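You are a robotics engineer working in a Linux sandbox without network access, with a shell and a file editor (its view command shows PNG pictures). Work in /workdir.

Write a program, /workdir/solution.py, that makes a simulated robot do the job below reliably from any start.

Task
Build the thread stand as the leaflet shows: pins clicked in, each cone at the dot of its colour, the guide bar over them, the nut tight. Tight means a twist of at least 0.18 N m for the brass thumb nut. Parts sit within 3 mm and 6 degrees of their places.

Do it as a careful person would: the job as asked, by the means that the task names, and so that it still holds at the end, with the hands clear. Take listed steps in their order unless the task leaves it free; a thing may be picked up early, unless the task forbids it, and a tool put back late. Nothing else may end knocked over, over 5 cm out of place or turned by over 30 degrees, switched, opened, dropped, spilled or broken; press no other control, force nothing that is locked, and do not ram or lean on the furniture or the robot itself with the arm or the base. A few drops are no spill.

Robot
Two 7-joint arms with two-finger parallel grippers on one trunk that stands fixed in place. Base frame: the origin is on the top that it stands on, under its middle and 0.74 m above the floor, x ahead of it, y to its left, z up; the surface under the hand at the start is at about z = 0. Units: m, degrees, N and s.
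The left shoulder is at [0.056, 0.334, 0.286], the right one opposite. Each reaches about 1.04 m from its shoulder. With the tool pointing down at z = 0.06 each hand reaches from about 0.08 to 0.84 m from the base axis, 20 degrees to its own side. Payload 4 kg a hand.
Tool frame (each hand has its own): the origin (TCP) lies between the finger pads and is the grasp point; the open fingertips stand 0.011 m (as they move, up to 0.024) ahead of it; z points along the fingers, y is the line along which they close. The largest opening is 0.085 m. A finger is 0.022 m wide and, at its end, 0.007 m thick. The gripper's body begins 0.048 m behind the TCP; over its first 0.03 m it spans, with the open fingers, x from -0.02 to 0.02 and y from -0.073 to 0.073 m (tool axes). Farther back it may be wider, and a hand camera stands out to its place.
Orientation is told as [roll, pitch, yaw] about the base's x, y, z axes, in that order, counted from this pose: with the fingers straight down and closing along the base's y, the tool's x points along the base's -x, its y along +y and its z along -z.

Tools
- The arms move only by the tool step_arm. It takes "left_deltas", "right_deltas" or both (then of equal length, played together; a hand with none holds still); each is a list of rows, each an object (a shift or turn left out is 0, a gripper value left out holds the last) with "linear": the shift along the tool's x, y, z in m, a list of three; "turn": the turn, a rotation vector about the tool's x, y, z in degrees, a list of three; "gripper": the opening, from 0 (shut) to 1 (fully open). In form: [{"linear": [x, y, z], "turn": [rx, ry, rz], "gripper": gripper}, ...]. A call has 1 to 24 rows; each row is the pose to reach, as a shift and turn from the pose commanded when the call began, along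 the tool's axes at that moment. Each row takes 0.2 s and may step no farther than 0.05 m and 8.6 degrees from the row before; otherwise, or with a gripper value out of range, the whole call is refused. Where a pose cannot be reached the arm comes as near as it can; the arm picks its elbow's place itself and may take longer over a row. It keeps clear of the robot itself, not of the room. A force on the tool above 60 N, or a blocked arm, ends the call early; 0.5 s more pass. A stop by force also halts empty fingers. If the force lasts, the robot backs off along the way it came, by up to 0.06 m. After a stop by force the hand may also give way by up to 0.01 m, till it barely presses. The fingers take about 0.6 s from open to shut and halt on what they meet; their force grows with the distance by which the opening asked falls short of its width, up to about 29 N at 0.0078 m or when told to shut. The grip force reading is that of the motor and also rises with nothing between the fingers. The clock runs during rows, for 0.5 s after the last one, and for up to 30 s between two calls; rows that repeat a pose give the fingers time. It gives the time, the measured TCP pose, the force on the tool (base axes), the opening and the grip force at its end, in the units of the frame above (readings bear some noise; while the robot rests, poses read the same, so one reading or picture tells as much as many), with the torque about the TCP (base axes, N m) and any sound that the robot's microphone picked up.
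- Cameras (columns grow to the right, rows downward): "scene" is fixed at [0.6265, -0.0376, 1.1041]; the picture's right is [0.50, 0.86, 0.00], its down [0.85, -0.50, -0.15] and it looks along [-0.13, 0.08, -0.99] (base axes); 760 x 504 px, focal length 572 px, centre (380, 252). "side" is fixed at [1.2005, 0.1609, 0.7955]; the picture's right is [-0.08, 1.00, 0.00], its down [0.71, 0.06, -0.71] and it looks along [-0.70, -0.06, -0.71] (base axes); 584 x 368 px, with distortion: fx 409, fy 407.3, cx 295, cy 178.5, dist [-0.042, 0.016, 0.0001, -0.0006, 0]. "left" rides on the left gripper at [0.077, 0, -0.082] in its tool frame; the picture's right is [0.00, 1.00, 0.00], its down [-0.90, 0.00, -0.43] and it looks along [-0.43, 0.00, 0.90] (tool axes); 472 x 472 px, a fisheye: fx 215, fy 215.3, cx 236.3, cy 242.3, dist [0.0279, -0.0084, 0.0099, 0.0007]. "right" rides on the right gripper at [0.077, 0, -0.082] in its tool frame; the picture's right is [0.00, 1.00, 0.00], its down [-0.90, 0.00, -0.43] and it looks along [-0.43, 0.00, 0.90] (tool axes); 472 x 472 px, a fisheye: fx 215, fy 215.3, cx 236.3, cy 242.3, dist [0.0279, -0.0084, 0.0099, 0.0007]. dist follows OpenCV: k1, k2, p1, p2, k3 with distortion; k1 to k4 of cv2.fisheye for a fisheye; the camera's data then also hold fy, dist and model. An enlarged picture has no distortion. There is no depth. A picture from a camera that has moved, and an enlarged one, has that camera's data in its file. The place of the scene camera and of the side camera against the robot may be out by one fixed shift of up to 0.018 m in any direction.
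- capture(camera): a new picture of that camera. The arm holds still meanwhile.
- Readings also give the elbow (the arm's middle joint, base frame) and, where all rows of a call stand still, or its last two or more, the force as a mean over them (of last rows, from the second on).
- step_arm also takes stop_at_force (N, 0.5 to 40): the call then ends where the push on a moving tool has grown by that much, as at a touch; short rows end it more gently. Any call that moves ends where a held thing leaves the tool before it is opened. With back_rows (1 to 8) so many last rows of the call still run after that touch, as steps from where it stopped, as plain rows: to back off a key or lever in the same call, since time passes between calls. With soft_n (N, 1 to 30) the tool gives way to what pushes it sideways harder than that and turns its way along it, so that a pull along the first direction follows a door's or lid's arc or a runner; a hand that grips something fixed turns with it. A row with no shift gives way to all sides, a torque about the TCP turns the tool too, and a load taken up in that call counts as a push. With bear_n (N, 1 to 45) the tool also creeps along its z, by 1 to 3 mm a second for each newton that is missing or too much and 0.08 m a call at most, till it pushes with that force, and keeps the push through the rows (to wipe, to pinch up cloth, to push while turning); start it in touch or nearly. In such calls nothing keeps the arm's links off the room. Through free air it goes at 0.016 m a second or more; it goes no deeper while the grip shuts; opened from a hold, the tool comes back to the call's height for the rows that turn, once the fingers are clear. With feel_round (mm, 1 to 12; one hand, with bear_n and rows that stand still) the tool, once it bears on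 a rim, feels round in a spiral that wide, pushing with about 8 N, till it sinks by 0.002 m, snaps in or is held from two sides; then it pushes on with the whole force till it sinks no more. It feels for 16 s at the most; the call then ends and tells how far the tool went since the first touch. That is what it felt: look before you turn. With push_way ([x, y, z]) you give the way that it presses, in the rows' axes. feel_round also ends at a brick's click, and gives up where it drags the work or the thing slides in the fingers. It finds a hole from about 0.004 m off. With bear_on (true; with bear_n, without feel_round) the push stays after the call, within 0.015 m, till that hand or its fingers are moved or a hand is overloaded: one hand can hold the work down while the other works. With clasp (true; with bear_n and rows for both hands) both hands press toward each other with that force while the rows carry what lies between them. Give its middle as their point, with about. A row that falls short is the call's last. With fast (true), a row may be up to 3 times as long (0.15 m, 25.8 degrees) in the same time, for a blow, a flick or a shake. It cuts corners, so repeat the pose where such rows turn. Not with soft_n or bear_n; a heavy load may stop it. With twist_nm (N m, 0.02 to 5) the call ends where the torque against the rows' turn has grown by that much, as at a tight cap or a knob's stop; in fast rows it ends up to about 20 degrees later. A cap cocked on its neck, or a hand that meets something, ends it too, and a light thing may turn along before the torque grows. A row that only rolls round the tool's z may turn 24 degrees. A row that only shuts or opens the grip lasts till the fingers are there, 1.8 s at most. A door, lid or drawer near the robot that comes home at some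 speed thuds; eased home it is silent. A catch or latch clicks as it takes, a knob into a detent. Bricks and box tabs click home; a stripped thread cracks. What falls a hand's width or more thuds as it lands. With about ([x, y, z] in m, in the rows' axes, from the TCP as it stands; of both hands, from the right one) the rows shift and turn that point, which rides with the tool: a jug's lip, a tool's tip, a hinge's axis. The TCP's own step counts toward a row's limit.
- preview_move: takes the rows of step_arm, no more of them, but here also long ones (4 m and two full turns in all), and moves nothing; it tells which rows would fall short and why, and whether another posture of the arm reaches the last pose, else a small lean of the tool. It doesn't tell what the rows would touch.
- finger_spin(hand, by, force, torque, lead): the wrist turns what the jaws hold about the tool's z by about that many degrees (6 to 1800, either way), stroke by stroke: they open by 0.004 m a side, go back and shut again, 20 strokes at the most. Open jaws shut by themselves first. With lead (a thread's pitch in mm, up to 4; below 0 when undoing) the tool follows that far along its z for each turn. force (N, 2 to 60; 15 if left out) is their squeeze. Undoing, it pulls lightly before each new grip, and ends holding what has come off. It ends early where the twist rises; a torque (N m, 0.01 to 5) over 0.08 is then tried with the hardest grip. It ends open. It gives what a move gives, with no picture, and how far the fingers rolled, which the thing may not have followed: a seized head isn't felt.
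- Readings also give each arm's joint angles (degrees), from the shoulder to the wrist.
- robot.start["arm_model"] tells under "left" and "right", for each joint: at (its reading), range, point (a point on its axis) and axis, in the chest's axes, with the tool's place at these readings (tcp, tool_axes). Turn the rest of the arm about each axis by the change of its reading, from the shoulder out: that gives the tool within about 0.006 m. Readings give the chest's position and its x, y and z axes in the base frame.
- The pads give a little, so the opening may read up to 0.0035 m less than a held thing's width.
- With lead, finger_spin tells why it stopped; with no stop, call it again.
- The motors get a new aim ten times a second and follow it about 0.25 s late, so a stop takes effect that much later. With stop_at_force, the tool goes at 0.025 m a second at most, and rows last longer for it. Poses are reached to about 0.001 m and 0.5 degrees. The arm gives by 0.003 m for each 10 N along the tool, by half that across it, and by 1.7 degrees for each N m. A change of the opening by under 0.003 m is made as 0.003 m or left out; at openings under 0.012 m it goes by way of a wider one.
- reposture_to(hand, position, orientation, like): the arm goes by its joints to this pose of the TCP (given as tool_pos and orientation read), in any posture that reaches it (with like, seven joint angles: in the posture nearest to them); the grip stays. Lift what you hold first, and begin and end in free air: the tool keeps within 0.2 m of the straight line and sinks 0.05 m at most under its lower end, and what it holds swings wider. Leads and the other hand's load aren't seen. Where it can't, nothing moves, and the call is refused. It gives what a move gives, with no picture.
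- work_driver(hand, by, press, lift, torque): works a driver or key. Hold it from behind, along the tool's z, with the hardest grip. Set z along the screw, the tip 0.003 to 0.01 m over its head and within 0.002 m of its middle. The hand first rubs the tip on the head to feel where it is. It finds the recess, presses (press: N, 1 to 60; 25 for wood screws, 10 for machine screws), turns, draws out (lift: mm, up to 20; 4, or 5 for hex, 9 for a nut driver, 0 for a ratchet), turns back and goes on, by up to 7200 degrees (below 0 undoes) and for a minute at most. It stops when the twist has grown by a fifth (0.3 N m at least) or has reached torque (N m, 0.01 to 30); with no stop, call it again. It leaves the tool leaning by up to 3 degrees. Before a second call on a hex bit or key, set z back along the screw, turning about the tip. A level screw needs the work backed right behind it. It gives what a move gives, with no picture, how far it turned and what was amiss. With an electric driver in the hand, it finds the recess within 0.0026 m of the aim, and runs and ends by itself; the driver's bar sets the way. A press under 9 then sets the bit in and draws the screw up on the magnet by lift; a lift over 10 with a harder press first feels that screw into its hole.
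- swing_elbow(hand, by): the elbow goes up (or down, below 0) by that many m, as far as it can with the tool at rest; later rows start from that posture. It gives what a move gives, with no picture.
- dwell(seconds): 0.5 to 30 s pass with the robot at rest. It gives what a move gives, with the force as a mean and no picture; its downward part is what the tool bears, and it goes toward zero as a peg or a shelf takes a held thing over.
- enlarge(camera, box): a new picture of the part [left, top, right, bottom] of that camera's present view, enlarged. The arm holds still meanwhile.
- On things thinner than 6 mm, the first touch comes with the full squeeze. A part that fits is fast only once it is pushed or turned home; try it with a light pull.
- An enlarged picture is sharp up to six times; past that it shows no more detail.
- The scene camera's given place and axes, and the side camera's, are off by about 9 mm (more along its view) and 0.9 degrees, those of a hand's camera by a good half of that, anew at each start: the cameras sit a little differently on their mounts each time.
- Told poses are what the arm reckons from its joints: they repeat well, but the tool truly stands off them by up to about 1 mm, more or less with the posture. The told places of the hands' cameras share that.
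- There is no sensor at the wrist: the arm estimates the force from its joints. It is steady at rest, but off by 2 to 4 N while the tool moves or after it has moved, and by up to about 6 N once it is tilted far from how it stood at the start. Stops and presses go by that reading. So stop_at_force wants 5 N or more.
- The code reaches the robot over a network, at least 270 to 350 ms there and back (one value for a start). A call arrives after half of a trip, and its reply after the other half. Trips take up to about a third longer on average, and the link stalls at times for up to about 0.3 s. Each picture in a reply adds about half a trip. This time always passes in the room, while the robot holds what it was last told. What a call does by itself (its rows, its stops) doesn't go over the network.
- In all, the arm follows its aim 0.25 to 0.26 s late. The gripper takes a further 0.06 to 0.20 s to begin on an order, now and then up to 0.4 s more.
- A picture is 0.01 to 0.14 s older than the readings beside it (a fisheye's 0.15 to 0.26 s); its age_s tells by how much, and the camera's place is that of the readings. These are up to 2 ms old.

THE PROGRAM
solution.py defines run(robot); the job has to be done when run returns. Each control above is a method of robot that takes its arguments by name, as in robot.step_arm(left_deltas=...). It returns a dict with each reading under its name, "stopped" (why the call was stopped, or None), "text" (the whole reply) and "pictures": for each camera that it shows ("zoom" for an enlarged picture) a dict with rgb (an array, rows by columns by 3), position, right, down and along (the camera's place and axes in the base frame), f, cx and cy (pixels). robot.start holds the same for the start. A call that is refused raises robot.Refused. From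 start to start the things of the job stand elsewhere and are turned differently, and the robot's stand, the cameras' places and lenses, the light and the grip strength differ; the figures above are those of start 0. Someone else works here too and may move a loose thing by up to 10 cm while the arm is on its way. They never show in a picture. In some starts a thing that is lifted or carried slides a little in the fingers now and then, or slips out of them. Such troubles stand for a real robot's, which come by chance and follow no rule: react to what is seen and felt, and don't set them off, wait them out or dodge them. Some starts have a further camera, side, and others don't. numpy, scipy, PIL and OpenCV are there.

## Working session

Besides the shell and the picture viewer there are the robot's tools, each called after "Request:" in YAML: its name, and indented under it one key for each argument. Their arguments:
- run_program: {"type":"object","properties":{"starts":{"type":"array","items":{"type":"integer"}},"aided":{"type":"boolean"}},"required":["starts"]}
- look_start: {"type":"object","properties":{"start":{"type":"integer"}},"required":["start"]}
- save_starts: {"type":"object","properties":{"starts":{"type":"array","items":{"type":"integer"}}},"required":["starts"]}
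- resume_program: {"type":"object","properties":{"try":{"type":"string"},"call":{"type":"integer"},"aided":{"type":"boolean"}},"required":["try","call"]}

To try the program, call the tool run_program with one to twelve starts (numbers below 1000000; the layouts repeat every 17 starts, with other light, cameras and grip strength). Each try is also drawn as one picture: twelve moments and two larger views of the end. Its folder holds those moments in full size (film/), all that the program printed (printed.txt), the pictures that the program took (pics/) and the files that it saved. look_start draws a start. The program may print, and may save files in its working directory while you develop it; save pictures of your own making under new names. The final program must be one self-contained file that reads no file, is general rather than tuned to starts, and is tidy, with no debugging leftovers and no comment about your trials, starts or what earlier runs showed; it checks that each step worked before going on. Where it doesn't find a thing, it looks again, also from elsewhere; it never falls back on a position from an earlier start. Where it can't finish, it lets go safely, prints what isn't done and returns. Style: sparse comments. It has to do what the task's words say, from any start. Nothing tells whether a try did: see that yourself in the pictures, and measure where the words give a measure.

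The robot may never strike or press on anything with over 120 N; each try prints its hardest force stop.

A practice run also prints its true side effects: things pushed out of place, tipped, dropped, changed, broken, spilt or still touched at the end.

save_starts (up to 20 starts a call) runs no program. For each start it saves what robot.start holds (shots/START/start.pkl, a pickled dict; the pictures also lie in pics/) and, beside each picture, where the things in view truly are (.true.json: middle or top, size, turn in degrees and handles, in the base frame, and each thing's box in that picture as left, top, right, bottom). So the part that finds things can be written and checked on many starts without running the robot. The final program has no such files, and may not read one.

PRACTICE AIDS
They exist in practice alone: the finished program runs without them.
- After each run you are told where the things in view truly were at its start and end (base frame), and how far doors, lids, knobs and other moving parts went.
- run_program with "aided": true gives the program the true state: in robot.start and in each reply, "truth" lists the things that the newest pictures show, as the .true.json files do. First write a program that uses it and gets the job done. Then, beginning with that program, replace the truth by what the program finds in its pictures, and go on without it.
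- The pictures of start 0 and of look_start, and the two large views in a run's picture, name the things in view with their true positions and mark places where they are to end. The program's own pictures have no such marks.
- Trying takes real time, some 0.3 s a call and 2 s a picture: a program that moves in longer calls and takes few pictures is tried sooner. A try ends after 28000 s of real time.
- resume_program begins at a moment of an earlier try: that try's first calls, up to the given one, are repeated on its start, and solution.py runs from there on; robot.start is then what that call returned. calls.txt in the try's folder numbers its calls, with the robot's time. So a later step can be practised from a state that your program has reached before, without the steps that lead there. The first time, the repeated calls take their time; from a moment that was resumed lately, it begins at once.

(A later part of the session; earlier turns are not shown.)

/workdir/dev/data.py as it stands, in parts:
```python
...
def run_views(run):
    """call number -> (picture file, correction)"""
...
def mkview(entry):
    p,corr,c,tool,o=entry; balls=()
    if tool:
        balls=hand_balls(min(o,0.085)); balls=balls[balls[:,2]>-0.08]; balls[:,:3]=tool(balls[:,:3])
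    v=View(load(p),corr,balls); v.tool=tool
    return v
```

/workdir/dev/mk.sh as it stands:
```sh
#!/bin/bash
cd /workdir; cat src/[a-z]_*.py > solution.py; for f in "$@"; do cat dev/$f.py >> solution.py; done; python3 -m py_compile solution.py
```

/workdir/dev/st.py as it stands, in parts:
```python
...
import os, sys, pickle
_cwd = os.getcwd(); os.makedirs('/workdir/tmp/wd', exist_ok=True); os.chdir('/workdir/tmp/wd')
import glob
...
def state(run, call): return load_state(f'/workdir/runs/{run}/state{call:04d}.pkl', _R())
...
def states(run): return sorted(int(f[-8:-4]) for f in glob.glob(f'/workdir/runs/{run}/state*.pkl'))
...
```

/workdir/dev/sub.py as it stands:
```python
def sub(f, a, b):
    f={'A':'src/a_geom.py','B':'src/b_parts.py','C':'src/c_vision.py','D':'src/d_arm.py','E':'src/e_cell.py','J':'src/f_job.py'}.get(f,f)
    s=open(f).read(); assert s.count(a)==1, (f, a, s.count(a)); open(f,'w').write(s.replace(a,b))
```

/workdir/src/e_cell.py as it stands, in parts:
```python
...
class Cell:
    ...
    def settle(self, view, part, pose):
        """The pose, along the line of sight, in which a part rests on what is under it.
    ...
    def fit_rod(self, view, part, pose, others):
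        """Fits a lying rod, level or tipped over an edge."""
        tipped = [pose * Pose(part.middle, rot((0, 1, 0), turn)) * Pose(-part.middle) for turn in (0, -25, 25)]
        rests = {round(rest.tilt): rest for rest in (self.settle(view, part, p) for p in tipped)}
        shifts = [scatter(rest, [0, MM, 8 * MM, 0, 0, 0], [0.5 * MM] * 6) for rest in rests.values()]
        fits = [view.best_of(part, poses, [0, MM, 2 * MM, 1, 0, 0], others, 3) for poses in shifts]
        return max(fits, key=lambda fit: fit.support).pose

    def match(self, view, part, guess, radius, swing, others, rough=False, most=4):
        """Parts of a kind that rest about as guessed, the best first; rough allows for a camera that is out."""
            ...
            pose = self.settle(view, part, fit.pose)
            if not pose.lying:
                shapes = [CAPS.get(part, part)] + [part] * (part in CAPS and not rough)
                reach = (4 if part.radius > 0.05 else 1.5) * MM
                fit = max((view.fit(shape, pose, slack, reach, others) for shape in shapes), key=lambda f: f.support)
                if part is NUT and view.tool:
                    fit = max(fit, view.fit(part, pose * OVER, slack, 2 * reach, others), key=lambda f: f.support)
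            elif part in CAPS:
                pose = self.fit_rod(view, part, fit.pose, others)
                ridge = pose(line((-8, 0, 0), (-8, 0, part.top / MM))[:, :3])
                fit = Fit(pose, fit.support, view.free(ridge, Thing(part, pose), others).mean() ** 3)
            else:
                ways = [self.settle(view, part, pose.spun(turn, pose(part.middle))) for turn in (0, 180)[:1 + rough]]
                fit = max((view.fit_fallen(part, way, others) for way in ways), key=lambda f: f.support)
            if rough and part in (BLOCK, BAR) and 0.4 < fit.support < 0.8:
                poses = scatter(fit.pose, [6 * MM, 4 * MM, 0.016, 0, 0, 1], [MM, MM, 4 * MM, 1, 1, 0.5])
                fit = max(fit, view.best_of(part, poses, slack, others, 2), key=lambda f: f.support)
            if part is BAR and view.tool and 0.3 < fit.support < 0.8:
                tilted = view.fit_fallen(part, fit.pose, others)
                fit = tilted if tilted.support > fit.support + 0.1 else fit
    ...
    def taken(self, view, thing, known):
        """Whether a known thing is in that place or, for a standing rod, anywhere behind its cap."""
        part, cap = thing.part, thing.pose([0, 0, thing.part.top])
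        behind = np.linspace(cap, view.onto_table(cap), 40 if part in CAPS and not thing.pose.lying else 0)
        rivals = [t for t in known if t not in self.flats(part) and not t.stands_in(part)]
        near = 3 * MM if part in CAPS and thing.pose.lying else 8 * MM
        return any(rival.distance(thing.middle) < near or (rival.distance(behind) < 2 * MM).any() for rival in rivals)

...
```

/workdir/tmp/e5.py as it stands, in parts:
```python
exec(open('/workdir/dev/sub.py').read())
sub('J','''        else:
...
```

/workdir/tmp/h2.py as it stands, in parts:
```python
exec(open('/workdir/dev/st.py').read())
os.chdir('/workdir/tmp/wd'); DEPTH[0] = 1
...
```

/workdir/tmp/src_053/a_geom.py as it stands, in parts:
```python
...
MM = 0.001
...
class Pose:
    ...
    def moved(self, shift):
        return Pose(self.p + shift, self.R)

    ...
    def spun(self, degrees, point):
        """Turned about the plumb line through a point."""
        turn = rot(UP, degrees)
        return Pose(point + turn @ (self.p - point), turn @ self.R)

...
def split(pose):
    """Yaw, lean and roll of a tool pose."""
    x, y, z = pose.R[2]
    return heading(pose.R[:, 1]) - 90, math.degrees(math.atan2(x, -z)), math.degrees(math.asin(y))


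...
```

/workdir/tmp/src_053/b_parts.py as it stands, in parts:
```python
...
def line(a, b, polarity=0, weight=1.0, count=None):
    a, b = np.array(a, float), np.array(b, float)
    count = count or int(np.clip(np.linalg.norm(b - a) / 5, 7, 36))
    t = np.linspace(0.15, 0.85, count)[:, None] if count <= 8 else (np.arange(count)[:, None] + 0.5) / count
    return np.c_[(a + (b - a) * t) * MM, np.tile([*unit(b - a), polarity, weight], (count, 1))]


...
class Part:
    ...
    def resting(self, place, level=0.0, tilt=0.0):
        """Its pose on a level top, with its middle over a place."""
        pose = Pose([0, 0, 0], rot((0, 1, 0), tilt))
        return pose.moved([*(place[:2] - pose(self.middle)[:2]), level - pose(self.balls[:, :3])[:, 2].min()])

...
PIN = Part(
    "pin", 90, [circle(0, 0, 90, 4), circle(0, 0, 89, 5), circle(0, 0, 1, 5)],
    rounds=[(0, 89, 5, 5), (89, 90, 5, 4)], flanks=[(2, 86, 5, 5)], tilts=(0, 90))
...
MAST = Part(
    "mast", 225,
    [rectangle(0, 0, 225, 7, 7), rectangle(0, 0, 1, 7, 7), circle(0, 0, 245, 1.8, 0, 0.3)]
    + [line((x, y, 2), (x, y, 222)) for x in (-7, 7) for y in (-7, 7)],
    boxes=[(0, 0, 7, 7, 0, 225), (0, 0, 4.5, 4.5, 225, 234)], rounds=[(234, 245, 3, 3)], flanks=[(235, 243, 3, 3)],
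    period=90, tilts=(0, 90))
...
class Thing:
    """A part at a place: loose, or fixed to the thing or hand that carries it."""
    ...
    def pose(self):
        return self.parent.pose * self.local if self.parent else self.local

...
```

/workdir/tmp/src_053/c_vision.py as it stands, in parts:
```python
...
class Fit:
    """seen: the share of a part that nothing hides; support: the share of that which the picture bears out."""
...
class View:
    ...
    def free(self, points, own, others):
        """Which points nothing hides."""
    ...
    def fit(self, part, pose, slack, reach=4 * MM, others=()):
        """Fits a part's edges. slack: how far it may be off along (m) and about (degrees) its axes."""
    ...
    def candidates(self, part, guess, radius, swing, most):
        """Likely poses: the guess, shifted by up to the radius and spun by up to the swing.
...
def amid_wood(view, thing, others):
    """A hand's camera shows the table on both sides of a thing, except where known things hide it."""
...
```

```bash
cd /workdir && cat > tmp/h3.py <<'EOF'
exec(open('/workdir/dev/st.py').read())
os.chdir('/workdir/tmp/wd'); DEPTH[0] = 1
import multiprocessing as mp
cv2.setNumThreads(1)
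def measure(cell, v, part, guess, others):
    out = []
    for f in v.candidates(part, guess, 0.03, 18, 4):
        p = cell.fit_rod(v, part, f.pose, others)
        ridge = p(line((-8, 0, 0), (-8, 0, part.top / MM))[:, :3])
        seen = v.free(ridge, Thing(part, p), others).mean() ** 3
        g = v.fit(part, p, [0, MM, 2 * MM, 1, 0, 0], 1.5*MM, others)
        out.append((float(f.support), g.support, g.seen, seen, cell.taken(v, Thing(part, p), others), amid_wood(v, Thing(part, p), others), p))
    return out
def work(run):
    res = []
    try:
        log, views = run_views(run); sts = states(run)
        if not sts: return res
        rng = np.random.default_rng(1)
        for m in list(re.finditer(r'(\d+) \d+s +refind (pin|mast) (lying nothing|\[.*tilt (9\d|8\d|1[01]\d) )', log))[:4]:
            n = int(m[1]); part = PIN if m[2] == 'pin' else MAST
            pl = re.findall(r'plan \w+ \[.*?\] hold \[.*?\] \[.*?\] \[(.*?)\]', log[:m.start()])
            job = state(run, max(s for s in sts if s <= n)); cell = job.cell; thing = job.steps[0].thing
            others = cell.others(thing); v = mkview(views[n])
            foot = np.array(pl[-1].split(), float) * MM
            best = []
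            for yaw in range(0, 360, 30):
                g = part.resting([0,0,0], 0, 90).spun(yaw, [0,0,0]); g = g.moved((foot - g.p) * [1,1,0])
                best += measure(cell, v, part, cell.settle(v, part, g), others)
            best.sort(key=lambda r: -r[0])
            res.append(('POS', run, n, part.name, [np.round(b[:6], 2).tolist() for b in best[:1]]))
        ns = [n for n in views if views[n][3] is not None and views[n][3].p[2] < 0.3 and n > sts[0] and views[n][4] > 0.02]
        if 'tilt 90' not in log and 'lying' not in log:
          for n in rng.choice(ns, 12):
            job = state(run, max(s for s in sts if s <= n)); cell = job.cell
            v = mkview(views[n]); others = [t for t in cell.things if not t.lost]
            c = v.camera.p + v.camera.R[:, 2] * (v.camera.p[2] / -v.camera.R[2, 2])
            for k in range(6):
                spot = c + np.r_[rng.uniform(-0.04, 0.04, 2), 0]
                g = PIN.resting(spot, 0, 90).spun(rng.uniform(0, 180), spot)
                for b in measure(cell, v, PIN, g, others):
                    if b[0] > 0.35 and not b[4] and b[3] > 0.25: res.append(('NEG', run, int(n), 'pin', np.round(b[:6], 2).tolist()))
    except Exception as e:
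        res.append(('ERR', run, repr(e)))
    return res
runs = sorted(r.split('/')[-2] for r in glob.glob('/workdir/runs/0[2-5]*/log.txt') if r.split('/')[-2] >= '028')
print(len(runs), os.cpu_count())
with mp.Pool(min(8, os.cpu_count())) as p: out = [r for rs in p.map(work, runs, 1) for r in rs]
for r in out:
    if r[0] != 'NEG': print(*r)
neg = sorted([r for r in out if r[0] == 'NEG'], key=lambda r: -r[4][0] - r[4][1]); print(len(neg))
for r in neg[:25]: print(*r)
EOF
OMP_NUM_THREADS=1 timeout 560 python tmp/h3.py 2>&1 | tail -80
```

```text
90 2
POS 028_start12 45 pin [[0.82, 0.57, 0.73, 1.0, 0.0, 1.0]]
POS 028_start20 49 pin [[0.65, 0.72, 0.67, 1.0, 0.0, 1.0]]
ERR 030_start32 IndexError('list index out of range')
POS 031_start1 362 mast [[0.83, 0.97, 0.7, 1.0, 0.0, 1.0]]
POS 031_start3 71 pin [[0.74, 0.84, 0.63, 1.0, 0.0, 1.0]]
POS 031_start6 47 pin [[0.65, 0.33, 0.9, 1.0, 0.0, 1.0]]
POS 031_start8 61 pin [[0.77, 0.55, 0.73, 1.0, 0.0, 1.0]]
ERR 032_start36 IndexError('list index out of range')
ERR 033_start44 IndexError('list index out of range')
ERR 034_start44 IndexError('list index out of range')
ERR 035_start44 IndexError('list index out of range')
POS 036_start53 93 pin [[0.69, 0.49, 0.85, 1.0, 0.0, 1.0]]
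ERR 037_start56 IndexError('list index out of range')
POS 038_start59 45 pin [[0.66, 0.63, 0.85, 1.0, 0.0, 1.0]]
POS 039_start76 188 pin [[0.67, 0.57, 0.85, 1.0, 0.0, 1.0]]
ERR 040_start72 IndexError('list index out of range')
ERR 041_start76 IndexError('list index out of range')
ERR 042_start71 IndexError('list index out of range')
ERR 043_start71 IndexError('list index out of range')
ERR 044_start71 IndexError('list index out of range')
ERR 047_start86 IndexError('list index out of range')
ERR 048_start88 IndexError('list index out of range')
ERR 052_start113 IndexError('list index out of range')
POS 054_start120 135 pin [[0.59, 0.8, 0.83, 1.0, 0.0, 1.0]]
POS 054_start120 146 pin [[0.58, 0.77, 0.85, 1.0, 0.0, 1.0]]
POS 054_start120 188 pin [[0.59, 0.76, 0.84, 1.0, 0.0, 1.0]]
POS 054_start120 197 pin [[0.61, 0.75, 0.84, 1.0, 0.0, 1.0]]
124
NEG 038_start66 142 pin [0.52, 0.42, 0.29, 0.3, 0.0, 1.0]
NEG 039_start77 159 pin [0.61, 0.33, 0.65, 0.84, 0.0, 0.0]
NEG 029_start26 156 pin [0.54, 0.37, 0.41, 0.7, 0.0, 0.0]
NEG 028_start1 182 pin [0.58, 0.28, 0.5, 0.84, 0.0, 0.0]
NEG 028_start1 182 pin [0.56, 0.29, 0.56, 0.7, 0.0, 0.0]
NEG 028_start6 108 pin [0.67, 0.18, 0.54, 1.0, 0.0, 1.0]
NEG 032_start43 150 pin [0.52, 0.33, 0.91, 1.0, 0.0, 0.0]
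NEG 028_start8 199 pin [0.51, 0.33, 0.85, 1.0, 0.0, 0.0]
NEG 032_start33 167 pin [0.52, 0.32, 0.42, 0.3, 0.0, 1.0]
NEG 039_start77 235 pin [0.4, 0.42, 0.36, 0.3, 0.0, 1.0]
NEG 039_start80 241 pin [0.36, 0.45, 0.71, 1.0, 0.0, 1.0]
NEG 032_start33 169 pin [0.58, 0.23, 0.58, 0.84, 0.0, 0.0]
NEG 032_start35 233 pin [0.4, 0.4, 0.71, 1.0, 0.0, 1.0]
NEG 039_start77 159 pin [0.49, 0.31, 0.73, 1.0, 0.0, 0.0]
NEG 032_start33 167 pin [0.54, 0.24, 0.68, 1.0, 0.0, 0.0]
NEG 028_start1 181 pin [0.46, 0.3, 0.5, 0.84, 0.0, 0.0]
NEG 028_start6 150 pin [0.42, 0.34, 0.73, 1.0, 0.0, 0.0]
NEG 036_start52 184 pin [0.55, 0.21, 0.44, 0.47, 0.0, 0.0]
NEG 028_start8 199 pin [0.39, 0.36, 0.73, 1.0, 0.0, 0.0]
NEG 038_start60 158 pin [0.56, 0.19, 0.79, 0.58, 0.0, 1.0]
NEG 038_start60 78 pin [0.39, 0.36, 0.68, 0.58, 0.0, 0.0]
NEG 028_start6 150 pin [0.53, 0.21, 0.69, 1.0, 0.0, 0.0]
NEG 028_start8 149 pin [0.39, 0.35, 0.45, 0.58, 0.0, 0.0]
NEG 039_start80 165 pin [0.39, 0.35, 0.64, 1.0, 0.0, 0.0]
NEG 029_start26 158 pin [0.47, 0.26, 0.47, 0.84, 0.0, 0.0]
```

```bash
cd /workdir && python - <<'EOF'
exec(open('dev/sub.py').read())
sub('E', '''        return max(fits, key=lambda fit: fit.support).pose

    def match''', '''        return max(fits, key=lambda fit: fit.support)

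    def match''')
sub('E', '''                pose = self.fit_rod(view, part, fit.pose, others)
                ridge = pose(line((-8, 0, 0), (-8, 0, part.top / MM))[:, :3])
                fit = Fit(pose, fit.support, view.free(ridge, Thing(part, pose), others).mean() ** 3)
''', '''                rod = self.fit_rod(view, part, fit.pose, others)
                ridge = rod.pose(line((-8, 0, 0), (-8, 0, part.top / MM))[:, :3])
                support = fit.support + (0 if rough else max(0, rod.support - 0.45))
                fit = Fit(rod.pose, support, view.free(ridge, Thing(part, rod.pose), others).mean() ** 3)
''')
EOF
grep -n "fit_rod" src/*.py; cat dev/res.sh; dev/res.sh 054_start120 104
```

```text
src/e_cell.py:163:    def fit_rod(self, view, part, pose, others):
src/e_cell.py:185:                rod = self.fit_rod(view, part, fit.pose, others)
#!/bin/bash
# usage: res.sh run call [extra dev files]
cd /workdir; r=$1; c=$2; shift 2; dev/mk.sh debug "$@"
cat >> solution.py <<EOT

_Job = Job
def Job(robot):
    job = load_state('/workdir/runs/$r/state$(printf %04d $c).pkl', robot)
    if 'patch' in globals(): patch(job)
    return job
EOT
```

Request:
resume_program:
  try: "054_start120"
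  call: 104

```text
start 120: the program ran to its end; ended at 1079 s after 356 calls; force stops 0; side effects: none; picture: runs/055_start120/film.png
truly, at the start (base frame, m): thread stand base middle [0.389, 0.134, 0.024], turned 84.0 degrees; cone holder middle [0.463, 0.331, 0.025], turned 140.0 degrees; red thread cone middle [0.74, 0.349, 0.053], turned 170.0 degrees; cone holder middle [0.637, 0.154, 0.025], turned -40.0 degrees; yellow thread cone middle [0.518, 0.406, 0.053], turned 102.0 degrees; cone holder middle [0.766, 0.234, 0.025], turned -13.0 degrees; blue thread cone middle [0.552, 0.233, 0.053], turned 32.0 degrees; square mast middle [0.377, -0.115, 0.127], turned 49.0 degrees; thread guide bar middle [0.228, -0.069, 0.019], turned 63.0 degrees; spool pin middle [0.281, -0.226, 0.051], turned 49.0 degrees; spool pin middle [0.311, -0.191, 0.051], turned 49.0 degrees; spool pin middle [0.342, -0.155, 0.051], turned 49.0 degrees; brass thumb nut middle [0.45, -0.043, 0.008], turned 149.0 degrees; pin block middle [0.33, -0.169, 0.013], turned 49.0 degrees; black thread cone middle [0.647, 0.315, 0.053], turned 45.0 degrees; thread stand leaflet middle [0.391, 0.544, 0.133], turned 49.0 degrees
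truly, at the end (base frame, m): thread stand base middle [0.389, 0.134, 0.024], turned 84.0 degrees; cone holder middle [0.399, 0.055, 0.045], turned 146.0 degrees; red thread cone middle [0.4, 0.056, 0.078], turned 4.0 degrees; cone holder middle [0.416, 0.21, 0.045], turned 105.0 degrees; yellow thread cone middle [0.408, 0.132, 0.078], turned -144.0 degrees; cone holder middle [0.407, 0.132, 0.045], turned -129.0 degrees; blue thread cone middle [0.416, 0.209, 0.078], turned 97.0 degrees; square mast middle [0.343, 0.139, 0.143], turned 174.0 degrees; thread guide bar middle [0.373, 0.136, 0.25], turned 84.0 degrees; spool pin middle [0.4, 0.055, 0.051], turned 157.0 degrees; spool pin middle [0.407, 0.132, 0.052], turned -149.0 degrees; spool pin middle [0.415, 0.21, 0.051], turned -69.0 degrees; brass thumb nut middle [0.343, 0.139, 0.262], turned -53.0 degrees; thread stand leaflet middle [0.391, 0.544, 0.133], turned 49.0 degrees
Trouble with the pin: the pin did not go in.
Trouble with the yellow cone: the yellow cone slipped out of the fingers.
```

```bash
cd /workdir && grep -v "^  c " runs/055_start120/log.txt | grep -v "nothing$\|calibrate" | sed -n '1,/mount cone holder/p' | cut -c1-150 | head -60; grep -n -A14 "TROUBLE.*yellow" runs/055_start120/log.txt | grep -v "  c " | cut -c1-150 | head -20
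```

```text
104 237s == mount pin
104 237s -> seek pin 
106 241s     finds best_of pin [ 0.21 -0.26 -0.01] [ 3.17 -0.26  0.  ] sup 0.65 seen 1.0
106 241s     finds best_of pin [0. 0. 0.] [0. 0. 0.] sup 0.0 seen 0.0
107 241s     finds best_of pin [-0.17 -0.02  0.  ] [ 3.11 -0.36 -0.  ] sup 1.0 seen 1.0
107 241s     finds best_of pin [0. 0. 0.] [0. 0. 0.] sup 0.0 seen 0.0
107 241s     spot pin [499.21 240.49   5.  ] tilt 90 dz 0.0 sup 0.73 seen 1.0 
107 241s     spot pin [365.07 373.63   5.  ] tilt 90 dz -0.0 sup 0.64 seen 1.0 
107 241s   at pin [499.21 240.49   5.  ] 127 tilt 90
107 241s   plan right [-233.  -25.    0.] hold [-180.   65.    0.] [-23.3    0.    48.36] [445.01 312.34   5.  ]
133 307s     refind pin [-0.6 -1.1  0. ] tilt 90 dz -0.0 sup 0.9 seen 1.0 
138 316s     gauge fit pin [-0.02  0.54 -0.02] [ 0.13  0.11 -0.4 ] sup 0.75 seen 0.83
138 316s     gauge best_of pin [-0.07  0.13 -0.06] [ 0.05  0.04 -0.02] sup 0.77 seen 0.83
151 340s     gauge fit pin [ 0.02 -0.03 -0.03] [0.03 0.01 0.  ] sup 0.83 seen 0.83
151 340s     gauge best_of pin [ 1.68 -0.89  0.16] [-0.51 -0.98 -0.01] sup 0.88 seen 0.81
152 340s     fit_base fit base [ 0.35  0.11 -0.24] [ 0.   -0.   -0.05] sup 0.96 seen 0.21
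162 356s     gauge fit pin [-0.43 -0.21 -0.11] [-1.06 -0.53 -0.  ] sup 0.79 seen 0.81
162 356s     gauge best_of pin [-0.09 -0.13 -0.09] [-0.12  0.01 -0.  ] sup 0.76 seen 0.8
202 419s !! TROUBLE in enter the pin did not go in
202 419s -> recover pin
205 423s     gauge fit pin [-0.27  0.02 -0.23] [-0.28 -0.4  -0.  ] sup 0.27 seen 0.82
205 423s     gauge best_of pin [ 5.22 -3.27  1.04] [-3.23 -5.05 -0.11] sup 0.89 seen 0.78
205 423s   SLID 6.055
206 423s     fit_base fit base [-0.04  0.28 -0.1 ] [ 0.   -0.    0.28] sup 0.98 seen 0.17
214 438s   entered [0.07 0.34 3.27] 0.3 F [-2.1 -4.7 12.2]
215 438s     fit_base fit base [-0.08 -0.4  -0.32] [ 0.   -0.   -0.46] sup 0.86 seen 0.4
221 446s     seen_in_seat best_of pin [-0.02 -0.04  0.  ] [-0.05  0.6   0.  ] sup 0.78 seen 0.7
221 446s == mount cone holder
268:323 649s !! TROUBLE in bring the yellow cone slipped out of the fingers
269-323 649s -> recover yellow cone
272-325 652s -> seek yellow cone 
274-327 656s     finds best_of cone [ 2.02  0.76 -2.98] [-0.01 -0.03  0.  ] sup 0.22 seen 0.93
275-327 656s     spot cone [474.48 308.54   0.  ] tilt 0 dz -0.2 sup 0.86 seen 1.0 yellow
276-327 656s     spot cone lying nothing
277-327 656s   at yellow cone [474.48 308.54   0.  ] 0 tilt 0
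278-327 656s   plan left [40.  0.  0.] hold [40.  0.  0.] [ 0.  0. 80.] [474.48 308.54   0.  ]
281-330 676s     refind cone [1.26 0.61 0.  ] tilt 0 dz 0.0 sup 0.97 seen 0.91 yellow
```

```bash
cd /workdir && diff -r tmp/src_053 src; tail -5 solution.py
```

```text
diff -r tmp/src_053/e_cell.py src/e_cell.py
169c169
<         return max(fits, key=lambda fit: fit.support).pose
---
>         return max(fits, key=lambda fit: fit.support)
185,187c185,188
<                 pose = self.fit_rod(view, part, fit.pose, others)
<                 ridge = pose(line((-8, 0, 0), (-8, 0, part.top / MM))[:, :3])
<                 fit = Fit(pose, fit.support, view.free(ridge, Thing(part, pose), others).mean() ** 3)
---
>                 rod = self.fit_rod(view, part, fit.pose, others)
>                 ridge = rod.pose(line((-8, 0, 0), (-8, 0, part.top / MM))[:, :3])
>                 support = fit.support + (0 if rough else max(0, rod.support - 0.45))
>                 fit = Fit(rod.pose, support, view.free(ridge, Thing(part, rod.pose), others).mean() ** 3)
302c303
<         groups = [[rod.pose]]
---
>         poses = [rod.pose]
305,308c306,309
<             tops = [cap + sight * (mouth[2] + part.top - sink - cap[2]) for sink in np.arange(2 * MM, depth, MM)]
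<             poses = [Pose(top, tipping(top - mouth) @ rod.pose.R) * Pose(-UP * part.top) for top in tops]
<             groups.append([pose for pose in poses if pose.tilt < 20])
<         fits = [view.best_of(part, poses, [0.5 * MM] * 3 + [0.5] * 3, self.others(rod), 3) for poses in groups if poses]
---
>             tops = [cap + sight * (mouth[2] + part.top - sink - cap[2]) for sink in np.arange(depth, MM, -2 * MM)]
>             poses += [Pose(top, tipping(top - mouth) @ rod.pose.R) * Pose(-UP * part.top) for top in tops]
>         slack = [0.5 * MM] * 3 + [0.5] * 3
>         fits = [view.fit(part, pose, slack, 1.5 * MM, self.others(rod)) for pose in poses if pose.tilt < 20]
_Job = Job
def Job(robot):
    job = load_state('/workdir/runs/054_start120/state0104.pkl', robot)
    if 'patch' in globals(): patch(job)
    return job
```

```bash
cd /workdir && dev/mk.sh && wc -l solution.py && awk 'length>120' solution.py | wc -l && grep -n "print(\|pickle\|open(\|imwrite\|np.save\|truth\|development" solution.py; mkdir -p tmp/src_056 && cp src/*.py tmp/src_056/ && cp solution.py tmp/solution_056.py && md5sum solution.py; python -m pyflakes solution.py 2>&1 | head
```

```text
2037 solution.py
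0
1964:                print(f"Trouble with the {step}: {trouble}.")
2035:        print(f"Not finished: {trouble}.")
2036:        print("Not done:", ", ".join(map(str, job.steps)) or ("setting the mast upright" if job.done else "all steps"))
943e109fd73d4935e1f6be0d42a6a951  solution.py
python3.13: No module named pyflakes
```

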